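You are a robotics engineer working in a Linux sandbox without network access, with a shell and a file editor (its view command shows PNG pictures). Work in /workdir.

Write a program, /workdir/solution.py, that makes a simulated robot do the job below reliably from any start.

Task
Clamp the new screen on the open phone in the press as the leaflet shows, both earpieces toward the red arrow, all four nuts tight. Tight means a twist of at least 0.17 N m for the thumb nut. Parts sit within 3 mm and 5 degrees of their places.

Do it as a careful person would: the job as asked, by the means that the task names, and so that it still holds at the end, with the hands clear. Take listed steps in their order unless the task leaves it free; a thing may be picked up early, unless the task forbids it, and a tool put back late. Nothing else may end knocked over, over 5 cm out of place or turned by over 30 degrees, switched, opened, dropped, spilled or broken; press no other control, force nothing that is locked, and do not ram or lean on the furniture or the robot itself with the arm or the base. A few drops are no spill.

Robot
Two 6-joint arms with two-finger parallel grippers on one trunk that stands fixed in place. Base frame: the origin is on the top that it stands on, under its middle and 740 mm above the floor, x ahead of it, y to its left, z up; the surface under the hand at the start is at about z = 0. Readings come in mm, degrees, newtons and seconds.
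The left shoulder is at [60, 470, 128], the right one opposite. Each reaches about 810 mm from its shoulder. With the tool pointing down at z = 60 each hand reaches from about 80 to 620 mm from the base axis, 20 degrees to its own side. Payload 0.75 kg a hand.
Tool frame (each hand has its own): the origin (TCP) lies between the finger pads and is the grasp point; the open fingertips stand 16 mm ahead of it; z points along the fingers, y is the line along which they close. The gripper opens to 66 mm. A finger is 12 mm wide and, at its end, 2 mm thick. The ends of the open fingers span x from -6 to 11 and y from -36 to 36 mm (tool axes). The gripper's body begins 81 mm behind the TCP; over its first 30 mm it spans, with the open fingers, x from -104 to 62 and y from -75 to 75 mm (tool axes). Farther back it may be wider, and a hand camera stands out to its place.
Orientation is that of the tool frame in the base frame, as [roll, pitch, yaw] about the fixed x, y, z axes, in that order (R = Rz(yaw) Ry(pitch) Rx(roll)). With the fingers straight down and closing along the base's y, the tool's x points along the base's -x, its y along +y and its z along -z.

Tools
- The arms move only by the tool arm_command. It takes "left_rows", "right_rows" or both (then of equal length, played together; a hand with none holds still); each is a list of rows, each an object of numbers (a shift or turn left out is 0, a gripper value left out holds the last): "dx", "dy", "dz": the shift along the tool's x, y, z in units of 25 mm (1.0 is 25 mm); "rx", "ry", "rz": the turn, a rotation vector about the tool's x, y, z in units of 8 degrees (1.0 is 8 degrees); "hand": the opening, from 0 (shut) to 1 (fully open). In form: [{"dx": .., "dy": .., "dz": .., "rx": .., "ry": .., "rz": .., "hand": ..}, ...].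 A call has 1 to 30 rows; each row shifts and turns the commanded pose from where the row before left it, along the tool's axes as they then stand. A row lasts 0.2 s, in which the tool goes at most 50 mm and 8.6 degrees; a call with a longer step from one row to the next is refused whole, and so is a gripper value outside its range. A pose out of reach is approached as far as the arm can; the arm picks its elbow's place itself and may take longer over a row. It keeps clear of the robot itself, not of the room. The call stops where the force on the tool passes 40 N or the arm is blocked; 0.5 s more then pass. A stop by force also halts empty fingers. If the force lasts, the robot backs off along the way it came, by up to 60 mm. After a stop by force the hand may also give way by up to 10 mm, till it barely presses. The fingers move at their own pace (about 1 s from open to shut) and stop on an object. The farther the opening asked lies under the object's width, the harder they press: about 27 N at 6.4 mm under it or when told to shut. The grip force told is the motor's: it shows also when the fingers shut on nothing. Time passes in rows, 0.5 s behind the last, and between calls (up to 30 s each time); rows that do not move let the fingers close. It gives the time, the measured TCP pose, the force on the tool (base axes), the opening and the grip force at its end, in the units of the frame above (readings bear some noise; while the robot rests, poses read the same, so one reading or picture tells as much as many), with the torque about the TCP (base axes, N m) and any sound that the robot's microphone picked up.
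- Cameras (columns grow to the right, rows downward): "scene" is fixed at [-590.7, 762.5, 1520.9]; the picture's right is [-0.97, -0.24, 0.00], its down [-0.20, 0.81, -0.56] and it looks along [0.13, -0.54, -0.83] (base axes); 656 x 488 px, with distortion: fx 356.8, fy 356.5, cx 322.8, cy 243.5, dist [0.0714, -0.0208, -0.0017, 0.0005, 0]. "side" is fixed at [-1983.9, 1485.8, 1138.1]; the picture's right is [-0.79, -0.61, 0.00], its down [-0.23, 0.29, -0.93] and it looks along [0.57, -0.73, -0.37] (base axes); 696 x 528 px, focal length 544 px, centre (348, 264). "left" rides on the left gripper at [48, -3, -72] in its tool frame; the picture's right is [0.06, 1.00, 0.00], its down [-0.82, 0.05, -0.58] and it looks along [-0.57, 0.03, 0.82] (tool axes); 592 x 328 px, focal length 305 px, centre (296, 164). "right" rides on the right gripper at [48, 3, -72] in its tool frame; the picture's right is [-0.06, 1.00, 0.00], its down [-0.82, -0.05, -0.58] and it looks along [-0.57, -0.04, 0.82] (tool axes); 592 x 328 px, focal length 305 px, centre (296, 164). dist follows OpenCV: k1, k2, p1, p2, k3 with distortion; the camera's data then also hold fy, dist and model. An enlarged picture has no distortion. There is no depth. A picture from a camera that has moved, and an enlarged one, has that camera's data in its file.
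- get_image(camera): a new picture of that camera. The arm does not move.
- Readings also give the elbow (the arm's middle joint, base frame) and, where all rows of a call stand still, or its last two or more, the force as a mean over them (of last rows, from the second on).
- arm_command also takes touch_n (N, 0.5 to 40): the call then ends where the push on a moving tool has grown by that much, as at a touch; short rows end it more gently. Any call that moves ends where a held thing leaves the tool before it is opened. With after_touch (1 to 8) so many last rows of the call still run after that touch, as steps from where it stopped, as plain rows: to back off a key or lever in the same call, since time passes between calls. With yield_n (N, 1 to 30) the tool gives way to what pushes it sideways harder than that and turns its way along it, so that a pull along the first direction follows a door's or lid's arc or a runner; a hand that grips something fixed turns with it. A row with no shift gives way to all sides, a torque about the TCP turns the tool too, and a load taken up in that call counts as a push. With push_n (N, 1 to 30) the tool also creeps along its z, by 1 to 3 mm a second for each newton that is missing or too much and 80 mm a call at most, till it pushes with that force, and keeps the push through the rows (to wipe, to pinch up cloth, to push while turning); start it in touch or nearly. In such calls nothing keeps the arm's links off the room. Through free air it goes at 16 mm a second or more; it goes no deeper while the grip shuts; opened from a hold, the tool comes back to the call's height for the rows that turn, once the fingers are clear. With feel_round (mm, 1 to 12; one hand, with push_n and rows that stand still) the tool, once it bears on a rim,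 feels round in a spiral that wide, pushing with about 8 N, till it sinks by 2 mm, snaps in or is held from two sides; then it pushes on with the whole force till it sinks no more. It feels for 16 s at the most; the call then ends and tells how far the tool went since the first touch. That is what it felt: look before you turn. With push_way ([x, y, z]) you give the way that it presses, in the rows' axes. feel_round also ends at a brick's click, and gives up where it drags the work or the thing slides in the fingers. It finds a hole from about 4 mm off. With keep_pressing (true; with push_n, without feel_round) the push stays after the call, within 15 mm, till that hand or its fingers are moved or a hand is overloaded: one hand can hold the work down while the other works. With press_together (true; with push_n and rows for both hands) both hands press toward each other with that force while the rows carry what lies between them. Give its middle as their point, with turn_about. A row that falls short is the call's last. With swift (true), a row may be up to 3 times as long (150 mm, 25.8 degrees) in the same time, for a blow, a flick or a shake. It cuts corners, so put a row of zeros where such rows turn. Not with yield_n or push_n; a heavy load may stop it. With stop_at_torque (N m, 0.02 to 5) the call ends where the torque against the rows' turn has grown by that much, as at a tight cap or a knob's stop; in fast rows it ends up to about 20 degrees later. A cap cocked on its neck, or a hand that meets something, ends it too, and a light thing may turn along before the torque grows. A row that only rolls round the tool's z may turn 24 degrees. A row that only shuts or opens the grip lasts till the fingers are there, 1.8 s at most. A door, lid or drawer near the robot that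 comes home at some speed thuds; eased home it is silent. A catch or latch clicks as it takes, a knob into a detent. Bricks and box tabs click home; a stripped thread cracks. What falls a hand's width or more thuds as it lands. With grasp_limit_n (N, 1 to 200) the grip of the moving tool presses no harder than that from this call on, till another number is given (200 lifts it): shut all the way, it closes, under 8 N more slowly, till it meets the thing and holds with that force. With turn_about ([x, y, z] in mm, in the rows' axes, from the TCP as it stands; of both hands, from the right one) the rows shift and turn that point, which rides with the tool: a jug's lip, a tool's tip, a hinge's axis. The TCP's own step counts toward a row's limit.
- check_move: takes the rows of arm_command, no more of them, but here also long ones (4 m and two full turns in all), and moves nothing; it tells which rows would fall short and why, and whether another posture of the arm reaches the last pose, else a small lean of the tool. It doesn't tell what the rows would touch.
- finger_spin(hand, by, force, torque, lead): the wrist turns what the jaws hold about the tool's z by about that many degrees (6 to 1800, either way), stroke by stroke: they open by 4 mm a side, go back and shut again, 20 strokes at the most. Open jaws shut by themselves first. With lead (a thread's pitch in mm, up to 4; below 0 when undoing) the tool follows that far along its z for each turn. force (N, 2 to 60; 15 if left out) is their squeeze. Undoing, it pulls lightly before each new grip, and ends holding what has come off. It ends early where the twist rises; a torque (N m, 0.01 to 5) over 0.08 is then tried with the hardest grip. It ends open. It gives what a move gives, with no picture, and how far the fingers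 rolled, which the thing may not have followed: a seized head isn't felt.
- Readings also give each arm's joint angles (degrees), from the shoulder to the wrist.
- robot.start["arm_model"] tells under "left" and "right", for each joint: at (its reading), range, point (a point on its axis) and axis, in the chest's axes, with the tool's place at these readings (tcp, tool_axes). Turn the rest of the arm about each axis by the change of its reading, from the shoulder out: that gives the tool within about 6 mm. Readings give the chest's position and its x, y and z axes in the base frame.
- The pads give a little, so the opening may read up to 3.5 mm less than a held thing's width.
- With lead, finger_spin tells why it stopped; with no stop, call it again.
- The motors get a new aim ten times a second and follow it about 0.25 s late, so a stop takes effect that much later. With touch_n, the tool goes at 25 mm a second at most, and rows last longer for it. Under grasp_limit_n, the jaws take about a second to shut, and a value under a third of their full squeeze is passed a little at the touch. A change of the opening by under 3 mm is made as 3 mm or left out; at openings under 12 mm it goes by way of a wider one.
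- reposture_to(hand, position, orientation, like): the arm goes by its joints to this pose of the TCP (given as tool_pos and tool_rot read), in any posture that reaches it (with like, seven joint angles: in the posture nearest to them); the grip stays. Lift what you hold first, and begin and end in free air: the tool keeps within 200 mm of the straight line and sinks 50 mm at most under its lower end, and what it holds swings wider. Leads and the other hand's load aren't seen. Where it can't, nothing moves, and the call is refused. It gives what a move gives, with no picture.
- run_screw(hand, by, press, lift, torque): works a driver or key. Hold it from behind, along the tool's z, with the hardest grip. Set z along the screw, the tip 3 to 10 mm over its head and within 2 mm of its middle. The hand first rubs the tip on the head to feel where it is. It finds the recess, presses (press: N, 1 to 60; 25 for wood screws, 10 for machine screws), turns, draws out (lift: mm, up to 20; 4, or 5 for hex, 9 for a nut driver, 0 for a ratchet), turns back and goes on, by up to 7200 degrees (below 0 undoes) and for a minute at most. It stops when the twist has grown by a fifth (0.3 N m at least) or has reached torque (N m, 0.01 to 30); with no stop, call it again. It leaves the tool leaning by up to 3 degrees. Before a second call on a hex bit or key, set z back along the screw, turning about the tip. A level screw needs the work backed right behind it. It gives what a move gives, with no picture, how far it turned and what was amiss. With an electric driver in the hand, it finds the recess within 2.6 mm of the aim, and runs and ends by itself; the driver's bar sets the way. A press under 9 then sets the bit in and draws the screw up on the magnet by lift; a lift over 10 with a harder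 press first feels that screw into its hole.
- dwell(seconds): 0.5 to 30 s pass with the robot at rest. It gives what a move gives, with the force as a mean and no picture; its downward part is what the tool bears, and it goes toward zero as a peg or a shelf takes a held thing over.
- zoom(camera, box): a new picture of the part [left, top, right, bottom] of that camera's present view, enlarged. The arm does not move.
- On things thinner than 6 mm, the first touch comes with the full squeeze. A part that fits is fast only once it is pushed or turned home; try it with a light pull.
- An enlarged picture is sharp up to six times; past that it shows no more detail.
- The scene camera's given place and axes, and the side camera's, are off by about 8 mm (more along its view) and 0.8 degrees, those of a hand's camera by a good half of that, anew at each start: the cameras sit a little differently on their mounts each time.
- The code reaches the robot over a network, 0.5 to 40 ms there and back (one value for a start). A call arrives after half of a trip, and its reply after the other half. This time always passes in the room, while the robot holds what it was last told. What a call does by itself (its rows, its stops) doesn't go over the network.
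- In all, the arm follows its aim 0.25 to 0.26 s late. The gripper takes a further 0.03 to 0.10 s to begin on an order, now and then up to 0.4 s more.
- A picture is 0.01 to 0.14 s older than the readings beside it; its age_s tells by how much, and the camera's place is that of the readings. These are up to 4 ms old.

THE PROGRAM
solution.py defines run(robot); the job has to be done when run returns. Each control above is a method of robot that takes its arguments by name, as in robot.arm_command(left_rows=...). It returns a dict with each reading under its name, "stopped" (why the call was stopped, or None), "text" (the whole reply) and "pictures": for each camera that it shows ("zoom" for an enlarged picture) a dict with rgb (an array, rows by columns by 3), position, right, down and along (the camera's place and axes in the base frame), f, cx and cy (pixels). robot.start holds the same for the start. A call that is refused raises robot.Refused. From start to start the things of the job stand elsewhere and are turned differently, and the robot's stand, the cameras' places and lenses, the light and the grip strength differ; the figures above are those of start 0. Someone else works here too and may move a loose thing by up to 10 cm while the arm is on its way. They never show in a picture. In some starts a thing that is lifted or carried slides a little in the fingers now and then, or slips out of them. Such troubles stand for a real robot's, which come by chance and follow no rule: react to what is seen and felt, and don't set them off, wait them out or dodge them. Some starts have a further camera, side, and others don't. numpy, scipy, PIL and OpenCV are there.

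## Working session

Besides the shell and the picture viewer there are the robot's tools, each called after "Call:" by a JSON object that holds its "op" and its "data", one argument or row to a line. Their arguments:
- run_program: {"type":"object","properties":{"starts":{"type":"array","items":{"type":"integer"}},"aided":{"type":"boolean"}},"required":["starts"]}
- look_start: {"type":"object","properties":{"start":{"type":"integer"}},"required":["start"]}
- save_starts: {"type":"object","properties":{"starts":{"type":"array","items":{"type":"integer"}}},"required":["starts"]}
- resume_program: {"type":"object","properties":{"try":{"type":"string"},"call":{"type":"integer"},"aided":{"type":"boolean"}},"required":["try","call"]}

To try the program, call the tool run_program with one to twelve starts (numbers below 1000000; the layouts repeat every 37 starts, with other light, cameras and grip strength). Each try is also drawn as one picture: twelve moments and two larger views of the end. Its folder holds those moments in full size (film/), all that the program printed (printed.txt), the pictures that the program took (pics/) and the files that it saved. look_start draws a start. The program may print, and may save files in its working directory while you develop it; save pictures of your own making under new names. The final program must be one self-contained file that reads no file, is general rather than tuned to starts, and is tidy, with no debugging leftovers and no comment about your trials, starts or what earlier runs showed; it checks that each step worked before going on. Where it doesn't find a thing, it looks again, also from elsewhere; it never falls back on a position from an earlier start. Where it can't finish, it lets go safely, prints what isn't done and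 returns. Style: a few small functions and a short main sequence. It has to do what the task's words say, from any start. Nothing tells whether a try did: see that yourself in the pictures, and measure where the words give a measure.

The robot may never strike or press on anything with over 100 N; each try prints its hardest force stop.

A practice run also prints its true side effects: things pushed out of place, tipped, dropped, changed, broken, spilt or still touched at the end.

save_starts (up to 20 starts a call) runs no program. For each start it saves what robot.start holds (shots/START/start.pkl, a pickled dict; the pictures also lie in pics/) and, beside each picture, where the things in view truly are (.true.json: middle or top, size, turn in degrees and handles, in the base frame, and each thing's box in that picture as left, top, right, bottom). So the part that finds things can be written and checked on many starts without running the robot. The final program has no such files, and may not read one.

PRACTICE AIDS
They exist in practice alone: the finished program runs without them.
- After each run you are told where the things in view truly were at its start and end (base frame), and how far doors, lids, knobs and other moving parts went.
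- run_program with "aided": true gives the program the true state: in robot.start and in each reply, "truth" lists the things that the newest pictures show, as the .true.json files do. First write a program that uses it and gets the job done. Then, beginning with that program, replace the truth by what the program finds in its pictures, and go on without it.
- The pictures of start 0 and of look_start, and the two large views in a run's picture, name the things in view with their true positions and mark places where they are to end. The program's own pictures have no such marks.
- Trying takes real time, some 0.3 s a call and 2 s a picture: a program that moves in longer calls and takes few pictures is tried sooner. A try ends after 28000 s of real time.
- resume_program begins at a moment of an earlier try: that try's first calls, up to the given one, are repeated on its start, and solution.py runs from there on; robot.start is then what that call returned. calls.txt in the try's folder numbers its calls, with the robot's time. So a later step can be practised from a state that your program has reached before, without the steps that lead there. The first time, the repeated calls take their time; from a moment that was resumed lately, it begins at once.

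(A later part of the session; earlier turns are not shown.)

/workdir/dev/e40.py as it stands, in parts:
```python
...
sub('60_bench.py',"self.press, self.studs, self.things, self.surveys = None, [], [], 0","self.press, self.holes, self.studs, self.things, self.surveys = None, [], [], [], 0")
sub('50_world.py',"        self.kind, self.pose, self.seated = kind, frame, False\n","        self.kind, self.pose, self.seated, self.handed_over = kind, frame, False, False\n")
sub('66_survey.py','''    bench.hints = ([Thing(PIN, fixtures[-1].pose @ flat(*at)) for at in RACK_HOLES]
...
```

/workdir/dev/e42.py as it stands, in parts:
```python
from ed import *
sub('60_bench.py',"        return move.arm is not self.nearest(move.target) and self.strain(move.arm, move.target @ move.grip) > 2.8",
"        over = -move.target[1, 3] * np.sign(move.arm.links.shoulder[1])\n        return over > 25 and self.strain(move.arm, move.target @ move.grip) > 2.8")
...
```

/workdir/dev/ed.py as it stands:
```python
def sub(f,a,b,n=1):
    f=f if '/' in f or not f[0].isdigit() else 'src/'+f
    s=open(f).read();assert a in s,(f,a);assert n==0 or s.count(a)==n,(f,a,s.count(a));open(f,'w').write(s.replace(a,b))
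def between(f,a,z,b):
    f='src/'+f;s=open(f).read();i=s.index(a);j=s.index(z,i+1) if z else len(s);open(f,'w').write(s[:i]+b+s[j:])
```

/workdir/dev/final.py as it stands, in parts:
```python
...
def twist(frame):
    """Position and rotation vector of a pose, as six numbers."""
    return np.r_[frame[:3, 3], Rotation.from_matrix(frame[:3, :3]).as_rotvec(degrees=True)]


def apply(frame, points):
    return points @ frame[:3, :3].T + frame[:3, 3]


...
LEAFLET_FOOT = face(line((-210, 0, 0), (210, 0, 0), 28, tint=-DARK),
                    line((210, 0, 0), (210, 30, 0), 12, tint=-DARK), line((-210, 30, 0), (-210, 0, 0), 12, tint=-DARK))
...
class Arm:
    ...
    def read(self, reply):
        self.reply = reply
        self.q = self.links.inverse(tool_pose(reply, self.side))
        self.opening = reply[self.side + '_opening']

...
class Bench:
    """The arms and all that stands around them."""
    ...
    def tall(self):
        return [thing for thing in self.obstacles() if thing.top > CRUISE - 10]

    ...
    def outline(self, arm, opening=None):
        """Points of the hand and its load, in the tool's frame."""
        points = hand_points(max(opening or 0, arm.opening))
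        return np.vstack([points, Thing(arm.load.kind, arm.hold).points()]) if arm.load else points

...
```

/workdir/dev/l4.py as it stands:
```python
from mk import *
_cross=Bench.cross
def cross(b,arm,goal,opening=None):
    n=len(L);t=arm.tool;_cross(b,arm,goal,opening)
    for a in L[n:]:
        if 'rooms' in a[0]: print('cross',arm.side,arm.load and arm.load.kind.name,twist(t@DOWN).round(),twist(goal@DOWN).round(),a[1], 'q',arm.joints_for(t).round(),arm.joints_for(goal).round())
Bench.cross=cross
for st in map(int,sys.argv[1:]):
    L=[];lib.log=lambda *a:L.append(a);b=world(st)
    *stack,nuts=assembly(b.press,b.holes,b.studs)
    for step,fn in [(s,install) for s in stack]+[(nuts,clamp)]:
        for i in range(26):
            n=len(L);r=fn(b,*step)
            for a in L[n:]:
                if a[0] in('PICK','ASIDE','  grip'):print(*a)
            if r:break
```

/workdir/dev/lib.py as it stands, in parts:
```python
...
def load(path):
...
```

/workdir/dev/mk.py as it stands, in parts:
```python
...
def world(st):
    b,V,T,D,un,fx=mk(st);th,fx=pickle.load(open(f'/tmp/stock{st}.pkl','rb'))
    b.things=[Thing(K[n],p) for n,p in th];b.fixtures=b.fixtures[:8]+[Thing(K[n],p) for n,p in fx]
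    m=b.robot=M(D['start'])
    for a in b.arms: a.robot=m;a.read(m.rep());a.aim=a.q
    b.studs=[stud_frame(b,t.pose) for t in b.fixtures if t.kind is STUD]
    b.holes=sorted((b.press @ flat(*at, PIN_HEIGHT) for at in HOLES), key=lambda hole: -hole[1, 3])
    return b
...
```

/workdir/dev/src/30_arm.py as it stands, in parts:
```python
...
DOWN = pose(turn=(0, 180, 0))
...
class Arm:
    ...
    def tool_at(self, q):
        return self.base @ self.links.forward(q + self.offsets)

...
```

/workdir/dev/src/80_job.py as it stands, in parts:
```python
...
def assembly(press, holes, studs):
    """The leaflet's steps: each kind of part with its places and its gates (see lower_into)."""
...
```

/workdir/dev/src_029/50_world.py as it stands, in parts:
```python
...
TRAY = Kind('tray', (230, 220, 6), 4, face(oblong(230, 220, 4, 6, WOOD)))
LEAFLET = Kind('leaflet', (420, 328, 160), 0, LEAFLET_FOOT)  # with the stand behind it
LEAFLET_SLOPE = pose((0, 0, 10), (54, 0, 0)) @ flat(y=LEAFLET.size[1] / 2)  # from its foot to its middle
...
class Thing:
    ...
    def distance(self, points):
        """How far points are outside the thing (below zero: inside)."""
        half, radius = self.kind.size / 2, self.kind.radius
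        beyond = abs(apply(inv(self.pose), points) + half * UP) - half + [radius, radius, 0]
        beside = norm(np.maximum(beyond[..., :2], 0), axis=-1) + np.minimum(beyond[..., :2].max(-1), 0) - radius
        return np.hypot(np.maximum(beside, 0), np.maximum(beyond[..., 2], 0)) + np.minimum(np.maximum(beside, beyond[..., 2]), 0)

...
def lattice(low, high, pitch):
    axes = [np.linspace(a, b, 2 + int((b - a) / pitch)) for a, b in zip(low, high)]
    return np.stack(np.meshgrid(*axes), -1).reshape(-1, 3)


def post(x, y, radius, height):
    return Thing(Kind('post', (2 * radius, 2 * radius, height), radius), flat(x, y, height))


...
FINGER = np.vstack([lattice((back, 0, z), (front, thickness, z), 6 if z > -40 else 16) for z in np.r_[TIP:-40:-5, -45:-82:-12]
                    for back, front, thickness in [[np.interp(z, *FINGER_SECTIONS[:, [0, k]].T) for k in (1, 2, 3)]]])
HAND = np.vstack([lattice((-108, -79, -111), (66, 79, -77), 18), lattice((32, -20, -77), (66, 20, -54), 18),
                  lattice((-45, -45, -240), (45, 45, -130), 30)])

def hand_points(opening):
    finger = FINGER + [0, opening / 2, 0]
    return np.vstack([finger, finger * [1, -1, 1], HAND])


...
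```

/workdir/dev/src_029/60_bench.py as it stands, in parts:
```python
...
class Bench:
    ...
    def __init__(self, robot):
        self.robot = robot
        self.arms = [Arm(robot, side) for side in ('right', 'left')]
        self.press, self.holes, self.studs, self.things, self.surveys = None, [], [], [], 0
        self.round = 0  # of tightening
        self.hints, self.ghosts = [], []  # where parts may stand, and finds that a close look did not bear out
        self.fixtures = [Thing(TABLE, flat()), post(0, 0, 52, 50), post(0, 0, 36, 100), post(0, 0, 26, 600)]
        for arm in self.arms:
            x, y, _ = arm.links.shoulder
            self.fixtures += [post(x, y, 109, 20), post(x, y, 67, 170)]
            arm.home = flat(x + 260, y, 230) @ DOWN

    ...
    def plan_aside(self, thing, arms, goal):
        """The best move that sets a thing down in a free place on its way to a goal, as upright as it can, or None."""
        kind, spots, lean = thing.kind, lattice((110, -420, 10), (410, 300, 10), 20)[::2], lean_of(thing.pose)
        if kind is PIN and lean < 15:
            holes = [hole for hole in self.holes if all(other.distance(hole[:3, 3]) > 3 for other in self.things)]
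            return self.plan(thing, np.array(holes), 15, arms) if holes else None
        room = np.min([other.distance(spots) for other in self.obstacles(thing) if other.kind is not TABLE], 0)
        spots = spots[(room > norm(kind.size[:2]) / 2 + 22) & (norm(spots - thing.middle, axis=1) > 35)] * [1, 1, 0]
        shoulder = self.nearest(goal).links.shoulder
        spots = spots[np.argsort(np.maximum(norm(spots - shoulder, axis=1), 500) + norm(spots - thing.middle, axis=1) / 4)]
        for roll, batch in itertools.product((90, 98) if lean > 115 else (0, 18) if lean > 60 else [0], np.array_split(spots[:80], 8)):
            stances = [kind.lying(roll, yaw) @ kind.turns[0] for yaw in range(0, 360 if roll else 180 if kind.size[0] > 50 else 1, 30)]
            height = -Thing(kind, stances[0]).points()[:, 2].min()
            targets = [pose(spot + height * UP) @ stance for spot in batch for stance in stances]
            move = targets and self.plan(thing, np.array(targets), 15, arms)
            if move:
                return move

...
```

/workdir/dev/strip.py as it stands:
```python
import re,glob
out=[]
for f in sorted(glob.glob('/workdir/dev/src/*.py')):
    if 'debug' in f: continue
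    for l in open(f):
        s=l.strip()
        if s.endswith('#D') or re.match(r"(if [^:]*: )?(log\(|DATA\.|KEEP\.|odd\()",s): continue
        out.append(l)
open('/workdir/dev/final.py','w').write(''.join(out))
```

View /tmp/a.png

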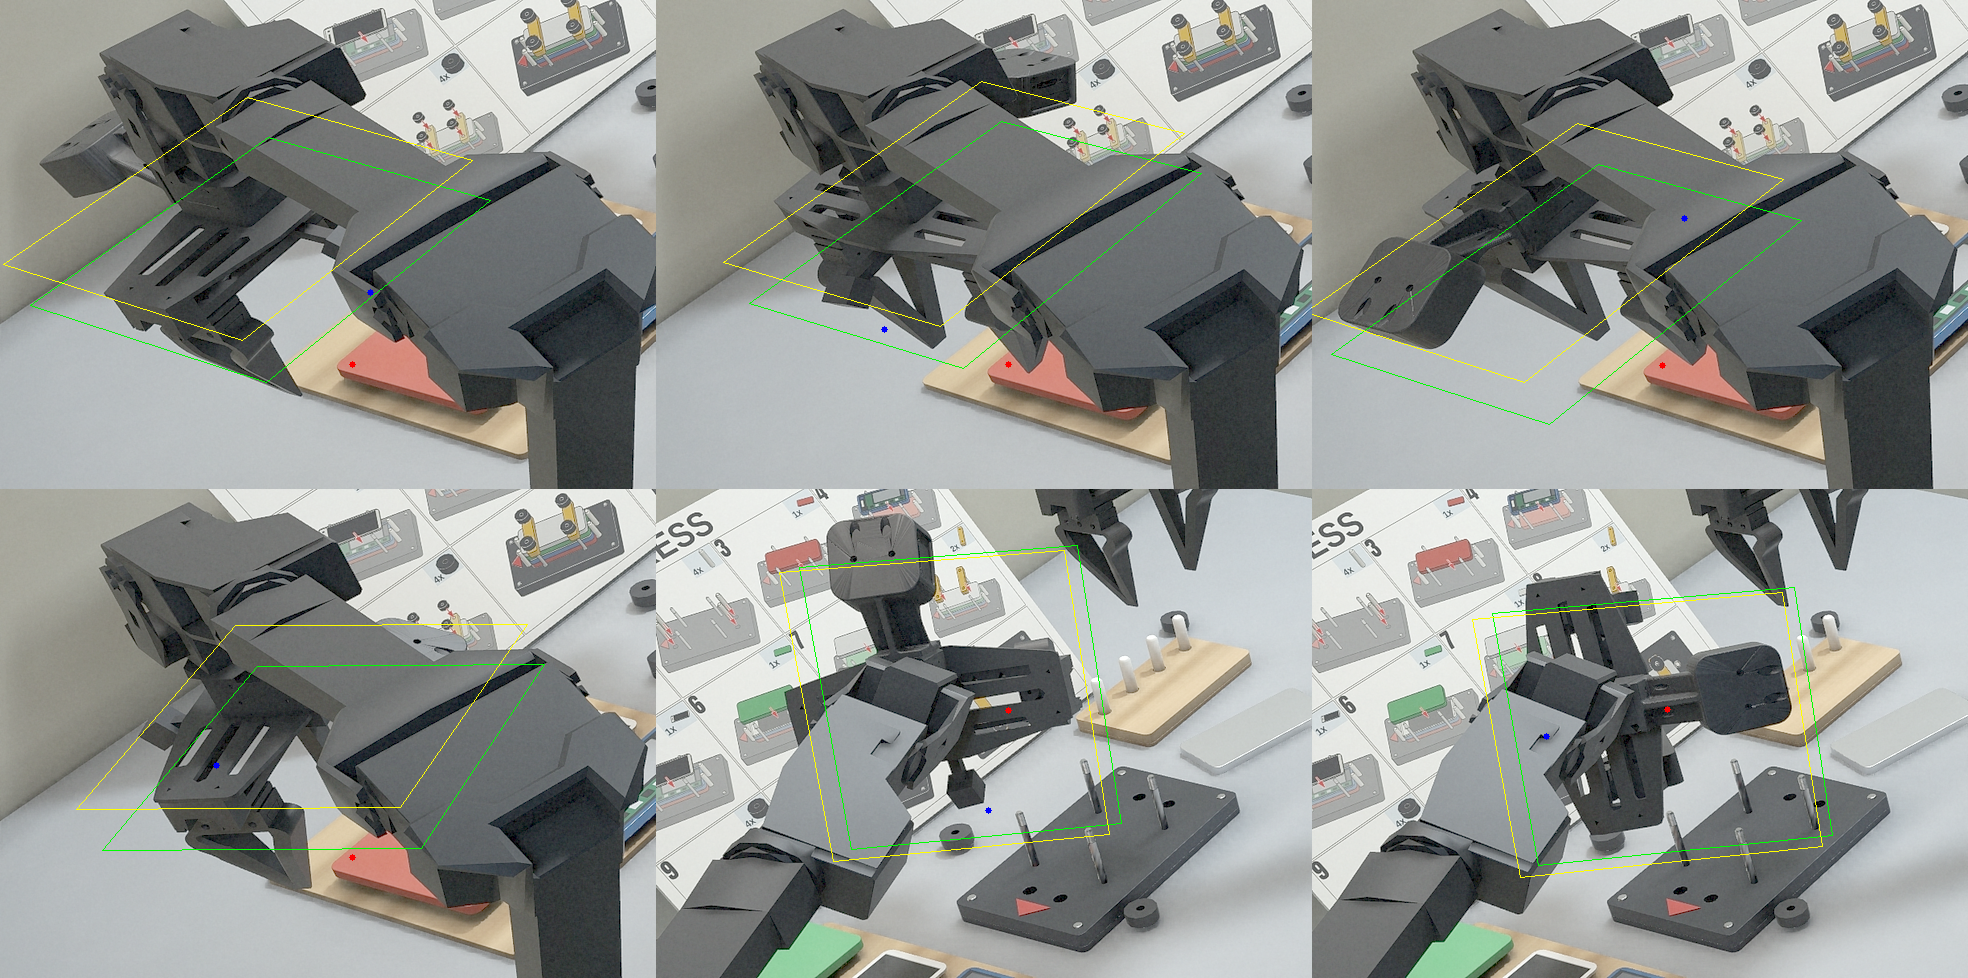

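```bash
cd /workdir/dev; export OMP_NUM_THREADS=1; cp /tmp/mka.txt /tmp/mka0.txt; cp /tmp/mkb.txt /tmp/mkb0.txt; python3 - <<'E'
from ed import *
between('50_world.py',"HAND = np.vstack","\n\ndef hand_points","""HAND_SECTIONS = np.array([[-114, 27], [-38, 79], [38, 79], [66, 27]])  # x and half the width of the gripper's body
HAND = np.vstack([lattice((x, -half, -135), (x, half, -77), 20) for x in np.r_[-114:39:19, 52, 66]
                  for half in [np.interp(x, *HAND_SECTIONS.T)]]
                 + [lattice((32, -20, -77), (66, 20, -54), 18), lattice((-45, -45, -240), (45, 45, -130), 30)])
""")
sub('50_world.py',"    axes = [np.linspace(a, b, 2 + int((b - a) / pitch)) for a, b in zip(low, high)]","    axes = [np.linspace(a, b, 1 + (b > a) + int((b - a) / pitch)) for a, b in zip(low, high)]")
sub('60_bench.py',"lattice((110, -420, 10), (410, 300, 10), 20)[::2]","lattice((110, -420, 10), (410, 300, 10), 20)")
sub('60_bench.py',"post(0, 0, 36, 100), post(0, 0, 26, 600)","post(0, 0, 38, 100), post(0, 0, 32, 600)")
E
grep -n "lattice" src/*.py | cut -c1-170; python3 -c "
from lib import *
print(len(HAND),len(FINGER))"
(python3 mk.py 0 1 2 3 4 5 6 7 8 9 10 11 12 13 14 15 16 35 > /tmp/mka.txt ) 2>&1 & (python3 mk.py 19 20 21 22 23 24 25 26 27 28 29 30 31 32 33 34 17 18 36 > /tmp/mkb.txt) 2>&1 ; wait; diff <(cat /tmp/mka0.txt /tmp/mkb0.txt | grep -v "Not done" | sed -E 's/ [0-9]+s//g') <(cat /tmp/mka.txt /tmp/mkb.txt | grep -v "Not done"| sed -E 's/ [0-9]+s//g') | cut -c1-250
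```

```text
src/50_world.py:63:        points = lattice(-half - margin, half + margin, 9)
src/50_world.py:69:def lattice(low, high, pitch):
src/50_world.py:80:FINGER = np.vstack([lattice((back, 0, z), (front, thickness, z), 6 if z > -40 else 16) for z in np.r_[TIP:-40:-5, -45:-82:-12]
src/50_world.py:83:HAND = np.vstack([lattice((x, -half, -135), (x, half, -77), 20) for x in np.r_[-114:39:19, 52, 66]
src/50_world.py:85:                 + [lattice((32, -20, -77), (66, 20, -54), 18), lattice((-45, -45, -240), (45, 45, -130), 30)])
src/60_bench.py:99:        kind, spots, lean = thing.kind, lattice((110, -420, 10), (410, 300, 10), 20), lean_of(thing.pose)
485 330
1,2c1,2
< == 0 []  pin:r  pin:r  pin:r  pin:r bed:l hone:l reen:l pad:l late:r  bar:r  bar:r  nut:r  nut:r  nut:r ASIDE  nut:r(p9)  nut:r
< == 1 [2] ASIDE  pin:r(p8)  pin:l(p10) ASIDE  pin:r  pin:l(p8)  pin:r  pin:r bed:l hone:l reen:l pad:l late:r(p16)  bar:r ASIDE  nut:r ASIDE  bar:r  bar:l  nut:l  nut:r ASIDE  nut:l(p8)  nut:l ASIDE  nut:r  nut:l
---
> == 0 []  pin:r  pin:r  pin:r  pin:r bed:l hone:l reen:l pad:l late:r  bar:r  bar:r  nut:r  nut:r  nut:r ASIDE  nut:r(p8)  nut:r
> == 1 [2] ASIDE  pin:r(p8)  pin:l(p13) ASIDE  pin:r  pin:l(p9)  pin:r  pin:r bed:l hone:l reen:l pad:l late:r(p16)  bar:r ASIDE  nut:r ASIDE  bar:r  bar:l  nut:l  nut:r ASIDE  nut:l(p8)  nut:l ASIDE  nut:r  nut:l
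4c4
< == 3 [3] ASIDE  pin:r(p8)  pin:l(p13) ASIDE  pin:r  pin:l(p13)  pin:r  pin:r bed:l hone:l reen:l pad:l ASIDE  nut:l late:l  bar:r(p8) ASIDE  bar:r  bar:l  nut:l  nut:r ASIDE  nut:r  nut:l ASIDE  nut:r  nut:l
---
> == 3 [3] ASIDE  pin:r  pin:l(p10) ASIDE  pin:r  pin:l(p10)  pin:r  pin:r bed:l hone:l reen:l pad:l ASIDE  nut:l late:l  bar:r(p8) ASIDE  bar:r  bar:l  nut:l  nut:r ASIDE  nut:r  nut:l ASIDE  nut:r  nut:l
7,8c7,8
< == 6 []  pin:r  pin:r  pin:r  pin:r bed:l hone:l reen:l pad:l late:r  bar:r(p8)  bar:r(p8)  nut:r  nut:r  nut:r  nut:r
< == 7 [4] ASIDE  pin:r  pin:l(p8) ASIDE  pin:r  pin:l(p8)  pin:r  pin:r bed:l hone:l reen:l pad:l late:l  bar:r ASIDE  bar:r  bar:l  nut:r ASIDE  nut:l(p12)  nut:l ASIDE  nut:r  nut:l ASIDE  nut:r  nut:l
---
> == 6 []  pin:r  pin:r  pin:r  pin:r bed:l hone:l reen:l pad:l late:r  bar:r  bar:r(p8)  nut:r  nut:r  nut:r  nut:r
> == 7 [4] ASIDE  pin:r  pin:l(p9) ASIDE  pin:r  pin:l(p9)  pin:r  pin:r bed:l hone:l reen:l pad:l late:l  bar:r ASIDE  bar:r  bar:l  nut:r ASIDE  nut:l(p12)  nut:l ASIDE  nut:r  nut:l ASIDE  nut:r  nut:l
10c10
< == 9 []  pin:r  pin:r  pin:r  pin:r bed:l hone:l reen:l pad:l late:r(p8)  bar:r(p13) ASIDE  nut:r  bar:r  nut:r  nut:r  nut:r  nut:r
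---
> == 9 []  pin:r  pin:r  pin:r  pin:r bed:l hone:l reen:l pad:l late:r(p16)  bar:r(p13) ASIDE  nut:r  bar:r  nut:r  nut:r  nut:r  nut:r
13,15c13,14
< == 11 []  pin:r  pin:r  pin:r  pin:r bed:l hone:l reen:l pad:l late:r  bar:r ASIDE  nut:r  bar:r  nut:r  nut:r  nut:r ASIDE  nut:r(p12)  nut:r
< push clamp bar [ 458. -317.    6.] [ 519. -299.   23.    0.   -0.  180.] [-53. -15.  -0.]
< == 12 []  pin:r  pin:r  pin:r  pin:r bed:l hone:l reen:l pad:l late:r  bar:r room2  bar:r  nut:r  nut:r  nut:r ASIDE  nut:r(p8)  nut:l
---
> == 11 []  pin:r  pin:r  pin:r  pin:r bed:l hone:l reen:l pad:l late:r  bar:r ASIDE  nut:r  bar:r  nut:r  nut:r  nut:r  nut:r
> == 12 []  pin:r  pin:r  pin:r  pin:r bed:l hone:l reen:l pad:l late:r  bar:r  bar:r room1  nut:r  nut:r  nut:r ASIDE  nut:r(p8)  nut:l
20c19,20
< == 19 []  pin:r(p8)  pin:r(p8)  pin:r  pin:r bed:l(p16) hone:l(p25) reen:l(p25) pad:l(p25) late:r  bar:r  bar:r  nut:r  nut:r  nut:r ASIDE  nut:r(p9)  nut:r
---
> == 35 [] ASIDE  pin:r  pin:l ASIDE  pin:r  pin:l  pin:r  pin:r bed:l hone:l reen:l pad:l ASIDE  nut:r late:r  bar:r ASIDE  bar:r  bar:r(p13)  nut:r  nut:r  nut:r ASIDE  nut:r ASIDE  nut:r  nut:l
> == 19 []  pin:r(p8)  pin:r(p8)  pin:r  pin:r bed:l(p16) hone:l(p25) reen:l(p25) pad:l(p25) late:r  bar:r  bar:r  nut:r  nut:r  nut:r ASIDE  nut:r(p8)  nut:r
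23,25c23,25
< == 22 [] ASIDE  pin:r  pin:l ASIDE  pin:r  pin:l  pin:r  pin:r bed:l hone:l reen:l pad:l ASIDE  nut:r late:r  bar:r ASIDE  bar:r  bar:r  nut:l  nut:r  nut:r ASIDE  nut:r  nut:l
< == 23 []  pin:r(p8)  pin:r(p8)  pin:r  pin:r bed:l(p25) hone:l(p25) reen:l(p25) pad:l(p25) late:r  bar:r  bar:r  nut:r  nut:r  nut:r ASIDE  nut:l(p32)  nut:r
< == 24 [] ASIDE  pin:r  pin:l ASIDE  pin:r  pin:l  pin:r  pin:r bed:l hone:l reen:l pad:l ASIDE  nut:r late:r  bar:r ASIDE  bar:r  bar:l  nut:r  nut:r ASIDE  nut:r  nut:l ASIDE  nut:r(p9)  nut:l
---
> == 22 [] ASIDE  pin:r  pin:l ASIDE  pin:r  pin:l  pin:r  pin:r bed:l hone:l reen:l pad:l ASIDE  nut:r late:r  bar:r ASIDE  bar:r  bar:r  nut:r  nut:r  nut:r ASIDE  nut:r  nut:l
> == 23 []  pin:r  pin:r(p8)  pin:r  pin:r bed:l(p25) hone:l(p25) reen:l(p25) pad:l(p25) late:r  bar:r  bar:r  nut:r  nut:r  nut:r ASIDE  nut:l(p32)  nut:r
> == 24 [] ASIDE  pin:r  pin:l ASIDE  pin:r  pin:l  pin:r  pin:r bed:l hone:l reen:l pad:l ASIDE  nut:r late:r  bar:r ASIDE  bar:r  bar:l  nut:r  nut:r ASIDE  nut:r  nut:l ASIDE  nut:r(p8)  nut:l
27,28c27,28
< == 26 []  pin:r(p8)  pin:r(p8)  pin:r  pin:r bed:l(p24) hone:l(p25) reen:l(p25) pad:l(p25) late:r  bar:r  bar:r room0  nut:r  nut:r  nut:r  nut:r
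< == 27 []  pin:r(p8)  pin:r(p8)  pin:r  pin:r bed:l hone:l reen:l pad:l late:r  bar:r  bar:r  nut:r  nut:l  nut:l  nut:r
---
> == 26 []  pin:r(p8)  pin:r(p8)  pin:r  pin:r bed:l(p24) hone:l(p25) reen:l(p25) pad:l(p25) late:r  bar:r  bar:r  nut:r  nut:r  nut:r  nut:r
> == 27 []  pin:r(p8) ASIDE  pin:r  pin:r  pin:r  pin:r bed:l hone:l reen:l pad:l late:r  bar:r  bar:r  nut:r  nut:l  nut:l  nut:r
30c30
< == 29 [3] ASIDE  pin:r(p8)  pin:l(p13) ASIDE  pin:r  pin:l(p13)  pin:r  pin:r bed:l hone:l reen:l pad:l late:r(p16)  bar:l  bar:r  nut:r ASIDE  nut:r  nut:l ASIDE  nut:r  nut:l ASIDE  nut:r  nut:l
---
> == 29 [3] ASIDE  pin:r(p8)  pin:l(p13) ASIDE  pin:r  pin:l(p10)  pin:r  pin:r bed:l hone:l reen:l pad:l late:r(p16)  bar:l  bar:r  nut:r ASIDE  nut:r  nut:l ASIDE  nut:r  nut:l ASIDE  nut:r  nut:l
32c32
< == 31 []  pin:r(p8)  pin:r(p8)  pin:r  pin:r bed:l(p16) hone:l(p25) reen:l(p25) pad:l(p25) late:r  bar:r  bar:r  nut:r  nut:r  nut:r ASIDE  nut:r(p8)  nut:r
---
> == 31 []  pin:r  pin:r(p8)  pin:r  pin:r bed:l(p16) hone:l(p25) reen:l(p25) pad:l(p25) late:r  bar:r  bar:r  nut:r  nut:r  nut:r ASIDE  nut:r(p8)  nut:r
34,37c34,40
< == 33 []  pin:r(p8) ASIDE  pin:r  pin:r(p8)  pin:r  pin:r bed:l hone:l reen:l pad:l late:r  bar:r(p32) ASIDE  bar:r  bar:l  nut:r  nut:r  nut:r ASIDE  nut:r  nut:l
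< == 34 []  pin:r  pin:r  pin:r  pin:r bed:l hone:l reen:l pad:l late:r  bar:r(p37)  bar:r  nut:l  nut:r  nut:r  nut:r
< == 17 [] ASIDE  pin:r  pin:l ASIDE  pin:r  pin:l  pin:r  pin:r bed:l hone:l reen:l pad:l late:r  bar:l  bar:r  nut:r  nut:r  nut:r ASIDE  nut:r  nut:l
< == 18 [] ASIDE  pin:r  pin:l ASIDE  pin:r  pin:l  pin:r  pin:r bed:l hone:l reen:l pad:l late:r  bar:r ASIDE  bar:r  bar:r(p8)  nut:r  nut:r  nut:r ASIDE  nut:r  nut:l
---
> == 33 []  pin:r(p8) ASIDE  pin:r  pin:r(p8)  pin:r  pin:r bed:l hone:l reen:l pad:l late:r  bar:r(p24) ASIDE  bar:r  bar:l  nut:r  nut:r  nut:r ASIDE  nut:r  nut:l
> == 34 []  pin:r  pin:r  pin:r  pin:r bed:l hone:l reen:l pad:l late:r  bar:r(p25)  bar:r  nut:l  nut:r  nut:r  nut:r
> == 17 [] ASIDE  pin:r  pin:l ASIDE  pin:r  pin:l  pin:r  pin:r bed:l hone:l reen:l pad:l late:r  bar:l  bar:r  nut:r  nut:r  nut:r ASIDE  nut:r ASIDE  nut:r  nut:l
> == 18 [] ASIDE  pin:r  pin:l ASIDE  pin:r  pin:l  pin:r  pin:r bed:l hone:l reen:l pad:l late:r  bar:r ASIDE  bar:r  bar:r(p8)  nut:r  nut:r  nut:r ASIDE  nut:r ASIDE  nut:r  nut:l
> push clamp bar [237.  34.   4.] [233. -65.  21.   0.  -0.  80.] [ 2. 55.  0.]
> push clamp bar [ 420. -389.    5.] [ 443. -335.   21.   17.   10. -119.] [-22. -50.   0.]
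> == 36 []  pin:r  pin:r  pin:r  pin:r ASIDE bed:l(p16) bed:l(p8) hone:l ASIDE late:l reen:l pad:l late:l  bar:l  bar:r  nut:r  nut:r  nut:r ASIDE  nut:r(p25)  nut:r
```

```bash
cd /workdir/dev; export OMP_NUM_THREADS=1; python3 - <<'E'
from ed import *
sub('60_bench.py',"post(0, 0, 38, 100), post(0, 0, 32, 600)","post(0, 0, 36, 100), post(0, 0, 26, 600)")
E
(python3 mk.py 17 35 9 > /tmp/mka.txt ) 2>&1 & python3 mk.py 18 22 24 | grep -v "Not done"; wait; grep -v "Not done" /tmp/mka.txt; python3 l4.py 12 | grep -A6 "clamp bar" | cut -c1-200; python3 strip.py; awk 'length>120 {print FILENAME": "FNR": "length}' final.py | wc -l; grep -h "^SHORT" ../runs/02[789]*/out.txt | cut -c1-200 | head
```

```text
== 18 [] 13s ASIDE  pin:r  pin:l ASIDE  pin:r  pin:l  pin:r  pin:r bed:l hone:l reen:l pad:l late:r  bar:r ASIDE  bar:r  bar:r(p8)  nut:r  nut:r  nut:r ASIDE  nut:r  nut:l
== 22 [] 8s ASIDE  pin:r  pin:l ASIDE  pin:r  pin:l  pin:r  pin:r bed:l hone:l reen:l pad:l ASIDE  nut:r late:r  bar:r ASIDE  bar:r  bar:r  nut:r  nut:r  nut:r ASIDE  nut:r  nut:l
== 24 [] 16s ASIDE  pin:r  pin:l ASIDE  pin:r  pin:l  pin:r  pin:r bed:l hone:l reen:l pad:l ASIDE  nut:r late:r  bar:r ASIDE  bar:r  bar:l  nut:r  nut:r ASIDE  nut:r  nut:l ASIDE  nut:r(p8)  nut:l
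== 17 [] 9s ASIDE  pin:r  pin:l ASIDE  pin:r  pin:l  pin:r  pin:r bed:l hone:l reen:l pad:l late:r  bar:l  bar:r  nut:r  nut:r  nut:r ASIDE  nut:r  nut:l
== 35 [] 16s ASIDE  pin:r  pin:l ASIDE  pin:r  pin:l  pin:r  pin:r bed:l hone:l reen:l pad:l ASIDE  nut:r late:r  bar:r ASIDE  bar:r  bar:r(p13)  nut:r  nut:r  nut:r ASIDE  nut:r  nut:l
== 9 [] 12s  pin:r  pin:r  pin:r  pin:r bed:l hone:l reen:l pad:l late:r(p8) room3  bar:r(p13) ASIDE  nut:r  bar:r  nut:r  nut:r  nut:r  nut:r
PICK clamp bar right 222.89999999999827
  grip [ 1.  0.  9.  0. -0.  0.] 29.6 [ 64.  45.  61.  -4.  74. -26.] [71. 24. 87. -4. 70. 70.]
cross right None [220. -43. 122.  -0.  -0.   1.] [ 502. -308.  113.   17.    8. -129.] [14.77] q [71. 22. 81. -4. 78. 70.] [ 18.  17.  92.   5.  60. 143.]
cross right None [ 502. -308.  113.   17.    8. -129.] [ 501. -306.   50.    0.   -0.  -74.] [1.47] q [ 18.  17.  92.   5.  60. 143.] [22. 28. 85. -5. 68. 96.]
cross right clamp bar [ 501. -306.   33.    0.   -0.  -74.] [219.  34. 101.   0.  -0.   1.] [16.31] q [22. 29. 86. -5. 65. 96.] [74. 38. 57. -4. 85. 73.]
PICK clamp bar right 244.8999999999977
  grip [ -1.   0.   8.   0.  -0. 180.] 29.6 [22. 31. 87. -5. 63. 96.] [74. 39. 61. -4. 80. 73.]
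PICK thumb nut right 275.09999999999667
  grip [-0. -0.  6.  0. -0. 45.] 37.0 [ 58.  14. 115.  -5.  52.  14.] [75. 21. 88. -4. 71. -0.]
PICK thumb nut right 362.6999999999936
  grip [-0. -0.  6.  0. -0. 75.] 37.0 [ 52.  30.  88.  -5.  62. -23.] [77. 36. 63. -4. 81.  2.]
PICK thumb nut right 452.49999999999045
37
```

```bash
cd /workdir/dev; export OMP_NUM_THREADS=1; python3 - <<'E'
from ed import *
sub('50_world.py',"(420, 328, 160), 0, LEAFLET_FOOT)  # with the stand behind it","(432, 328, 160), 0, LEAFLET_FOOT)  # with its stand, and some room at its sides")
E
cat > l5.py <<'E'
from mk import *
_cross=Bench.cross
def cross(b,arm,goal,opening=None):
    P=[];f=arm.follow;pts=b.outline(arm,opening)
    def fol(path,o=None): P.extend(path);return f(path,o)
    arm.follow=fol;t=arm.tool
    _cross(b,arm,goal,opening);del arm.follow
    for th in b.tall():
        d=[th.distance(apply(arm.tool_at(q),pts)).min() for q in P]
        if min(d)<5: print(st,'cross',arm.side,arm.load and arm.load.kind.name,th.kind.name,twist(t@DOWN).round(),twist(goal@DOWN).round(),np.array(d).round().astype(int))
Bench.cross=cross
for st in map(int,sys.argv[1:]):
    L=[];lib.log=lambda *a:L.append(a);b=world(st)
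    *stack,nuts=assembly(b.press,b.holes,b.studs)
    for step,fn in [(s,install) for s in stack]+[(nuts,clamp)]:
        for i in range(26):
            r=fn(b,*step)
            if r or b.round:break
E
(python3 l5.py 0 1 2 3 4 5 6 7 8 9 10 11 12 13 14 15 16 35 > /tmp/mka.txt ) 2>&1 & (python3 l5.py 19 20 21 22 23 24 25 26 27 28 29 30 31 32 33 34 17 18 36 > /tmp/mkb.txt) 2>&1 ; wait; cat /tmp/mka.txt /tmp/mkb.txt | cut -c1-260
```

```text
9 cross right None post [  56. -179.   98.   12.  -12.   90.] [  59. -115.   51.    7.   -6.   94.] [67 67 32  4  4  4  4  4  4]
9 cross right pressure plate post [  59. -115.   34.    7.   -6.   94.] [215.  -6. 103.   6.  -6.  90.] [  4   4   4   4   4  41  79 115 149 182 213 242 231 216 197 173 150 129 110 110 110]
push clamp bar [ 223. -425.    5.] [ 163. -382.   18.  -17.   29.   58.] [55. -0.  0.]
11 cross right None leaflet [ 377. -297.  111.  -23.    0.  177.] [ 379. -297.   53.    0.   -0.  165.] [49 41 34 26 19 12  4]
12 cross right None wall [ 502. -308.  113.   17.    8. -129.] [ 501. -306.   50.    0.   -0.  -74.] [15  8 11  1  1  1  1  1  1]
12 cross right clamp bar wall [ 501. -306.   33.    0.   -0.  -74.] [219.  34. 101.   0.  -0.   1.] [  1   1   1   1   1  35  71 108 145 181 217 252 240 234 220 212 211 218 232 253 253 253]
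33 cross right None leaflet [ 544. -283.  120.  -19.    6.  141.] [ 514. -264.   51.  -33.    7.  153.] [14 14  9  4  1 -3 -5]
push clamp bar [237.  34.   4.] [233. -65.  21.   0.  -0.  80.] [ 2. 55.  0.]
push clamp bar [ 420. -389.    5.] [ 443. -335.   21.   17.   10. -119.] [-22. -50.   0.]
```

```bash
cd /workdir/dev; python3 strip.py; awk 'length>120 {print FNR": "$0}' final.py; python3 - <<'E'
import ast,re
s=open('final.py').read();t=ast.parse(s)
names=[n.name for n in ast.walk(t) if isinstance(n,(ast.FunctionDef,ast.ClassDef))]+[x.id for n in t.body if isinstance(n,ast.Assign) for tg in n.targets for x in ast.walk(tg) if isinstance(x,ast.Name)]
print('unused',[n for n in names if len(re.findall(r'\b%s\b'%n,s))<2])
for f in ast.walk(t):
    if isinstance(f,ast.FunctionDef):
        st={x.id for x in ast.walk(f) if isinstance(x,ast.Name) and isinstance(x.ctx,ast.Store)}|{a.arg for a in f.args.args}
        ld={x.id for x in ast.walk(f) if isinstance(x,ast.Name) and isinstance(x.ctx,ast.Load)}
        if st-ld-{'_','self'}: print(f.name,st-ld)
        if f.end_lineno-f.lineno>24: print('long',f.name,f.end_lineno-f.lineno)
E
```

```text
233: PHONE_MARKS = [lowered(mark, -.2) for mark in (patch(-43.6, 22.9, -22.5, 8.3, -DARK), patch(48.7, 53.9, -10.2, 10.2, -DARK, 2),
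239: NUT_HEAD = prism(np.vstack([line(NUT_CORNERS[i - 1], NUT_CORNERS[i], 4, tint=DARK) for i in range(12)]), NUT_HEAD_HEIGHT)
388:         return np.c_[(pixel_slopes(view, self.pose, points, pixels, normals), *find_edges(view, pixels, normals, tints, reach))]
487:         return ((q > low + 8) & (q < high - 8)).all(-1) & (q[..., 4] > 15) & (abs(q[..., 3]) < 80) & ~straight & ~past_trunk
491:         return sum((norm((tools - stop)[..., :3, 3], axis=-1) < 70) & (norm((tools - stop)[..., :3, :3], axis=(-2, -1)) < .5)
673:     fit, sighting = sight(finger_shape(np.mean([view.opening for view in views])), mean.tool, mean, (6, 6, 6, .35, .35, .35))
776:         return np.hypot(np.maximum(beside, 0), np.maximum(beyond[..., 2], 0)) + np.minimum(np.maximum(beside, beyond[..., 2]), 0)
805: FINGER_SECTIONS = np.array([[-81, -40, 35, 42], [-45, -24, 28, 24], [-20, -9, 18, 13], [TIP, -5, 9, 2.5]])  # z, x, x, thickness
806: FINGER = np.vstack([lattice((back, 0, z), (front, thickness, z), 6 if z > -40 else 16) for z in np.r_[TIP:-40:-5, -45:-82:-12]
849:             np.copyto(self.slopes, np.moveaxis(np.gradient(image, axis=(0, 1)), -1, 1)[:, :, None], where=order == number)
858:         return np.pad(cv2.dilate(np.uint8(255 * (self.weights * step / (step + .35)).sum(0) + .5), np.ones((2, 2))), 100)
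867:             directions = ((np.degrees(np.arctan2(rows[:, 7], rows[:, 6])) + yaw) * DIRECTIONS / 360).round() % DIRECTIONS
874:         return [(best[i, j] / 255 / len(rows), flat(*GROUND[i, j, :2] - CELL / 2, self.height, yaws[i, j])) for i, j in peaks]
923:         return [thing for thing in self.fixtures + self.things if thing is not but and not any(thing is arm.load for arm in self.arms)]
951:         for shallow, gap, shift, pitch, arm, turns in itertools.product((0, 1.5, 3, 5, 6, 8, 11), (6, 3.5), shifts, pitches, arms, sets):
980:         spots = spots[np.argsort(np.maximum(norm(spots - shoulder, axis=1), 500) + norm(spots - thing.middle, axis=1) / 4)]
981:         for roll, batch in itertools.product((90, 98) if lean > 115 else (0, 18) if lean > 60 else [0], np.array_split(spots[:80], 8)):
982:             stances = [kind.lying(roll, yaw) @ kind.turns[0] for yaw in range(0, 360 if roll else 180 if kind.size[0] > 50 else 1, 30)]
994:         rooms = np.min([other.distance(thing.middle + 45 * ways) for other in self.fixtures if other.kind is not TABLE], 0)
1021:         start, end = (arm.leaned(raised(tool, max(CRUISE - apply(tool, points)[:, 2].min(), 0))) for tool in (arm.tool, goal))
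1024:         hubs = [pose(arm.links.shoulder * [1, .55, 0] + [190, 0, max(tool[2, 3], 160)] - tool[:3, 3]) @ tool for tool in (start, end)]
1025:         out, back = (arm.leaned(pose(unit(tool[:3, 3] * [1, 1, 0]) * max(210 - norm(tool[:2, 3]), 0)) @ tool) for tool in (start, end))
1035:         if not (arrived or arm.q[2] < TRAVEL_ELBOW + 10 and norm(arm.tool[:3, 3] - goal[:3, 3]) < 70 and arm.glide(goal, 10)):
1041:         tools = np.array([vantage(arm, point, bearing(arm, point) + yaw, pitch, roll, distance) for yaw, pitch, roll in cases])
1057:     return list(itertools.islice((view for view in seeing if clearance(np.linspace(point, view.pose[:3, 3], 40), tall) > 0), 3))
1076:     block(views, thing, [other for other in bench.obstacles(thing) if other.kind is not STUD or thing.kind is not NUT], 40)
1092:             fit = examine(bench, Thing(kind, frame), [frame, frame @ flat(yaw=180)][:1 + (len(kind.turns) == 1)], seeing, doubt)
1098:         double = kind is NUT and any(norm((other.middle - thing.middle)[:2]) < 17 for other in bench.things if other.kind is NUT)
1124:         admit(bench, kind, [(score, thing.pose) for score, thing in known if thing.kind is kind], views, (2, 2, 1, .5, .5, 3), [])
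1140:         spots = (spot for _, spot in chart.spots(kind.shape, sweep, 50) if clearance(spot[None, :3, 3], [press] + found) > 5)
1191:         sightings = {arm: [seen for view in views[arm] for seen in [sight_press(view, press)] if seen] for arm in bench.arms}
1195:                 sightings[arm] = [seen for view, at in finds if at is not None for seen in [sight_press(view, at)] if seen]
1201:         press = max(press, press @ flat(yaw=180), key=lambda at: Fit(press_shape, at, close, [.5] * 6, [3, 2], False).count)
1243:     least = .37 if thing.kind is NUT and apart(fit.pose, bench.press) < 140 else .55  # little contrast against the press
1302:     """Correct where the load sits in the fingers, in which it may have slid that far; returns how far it has pivoted."""
1420:     return [other for other in neighbours(bench, thing, 3.5) if apply(inv(thing.pose), other.middle)[2] > 1 and other.middle[2] > thing.middle[2] + 3]
1433: TIGHT, BEARING, PROOFS = .38, .23, 6  # the final twist; the least that easing a tight nut takes; the most rounds for that
unused []
calibration_poses {'y'}
long install 33
```

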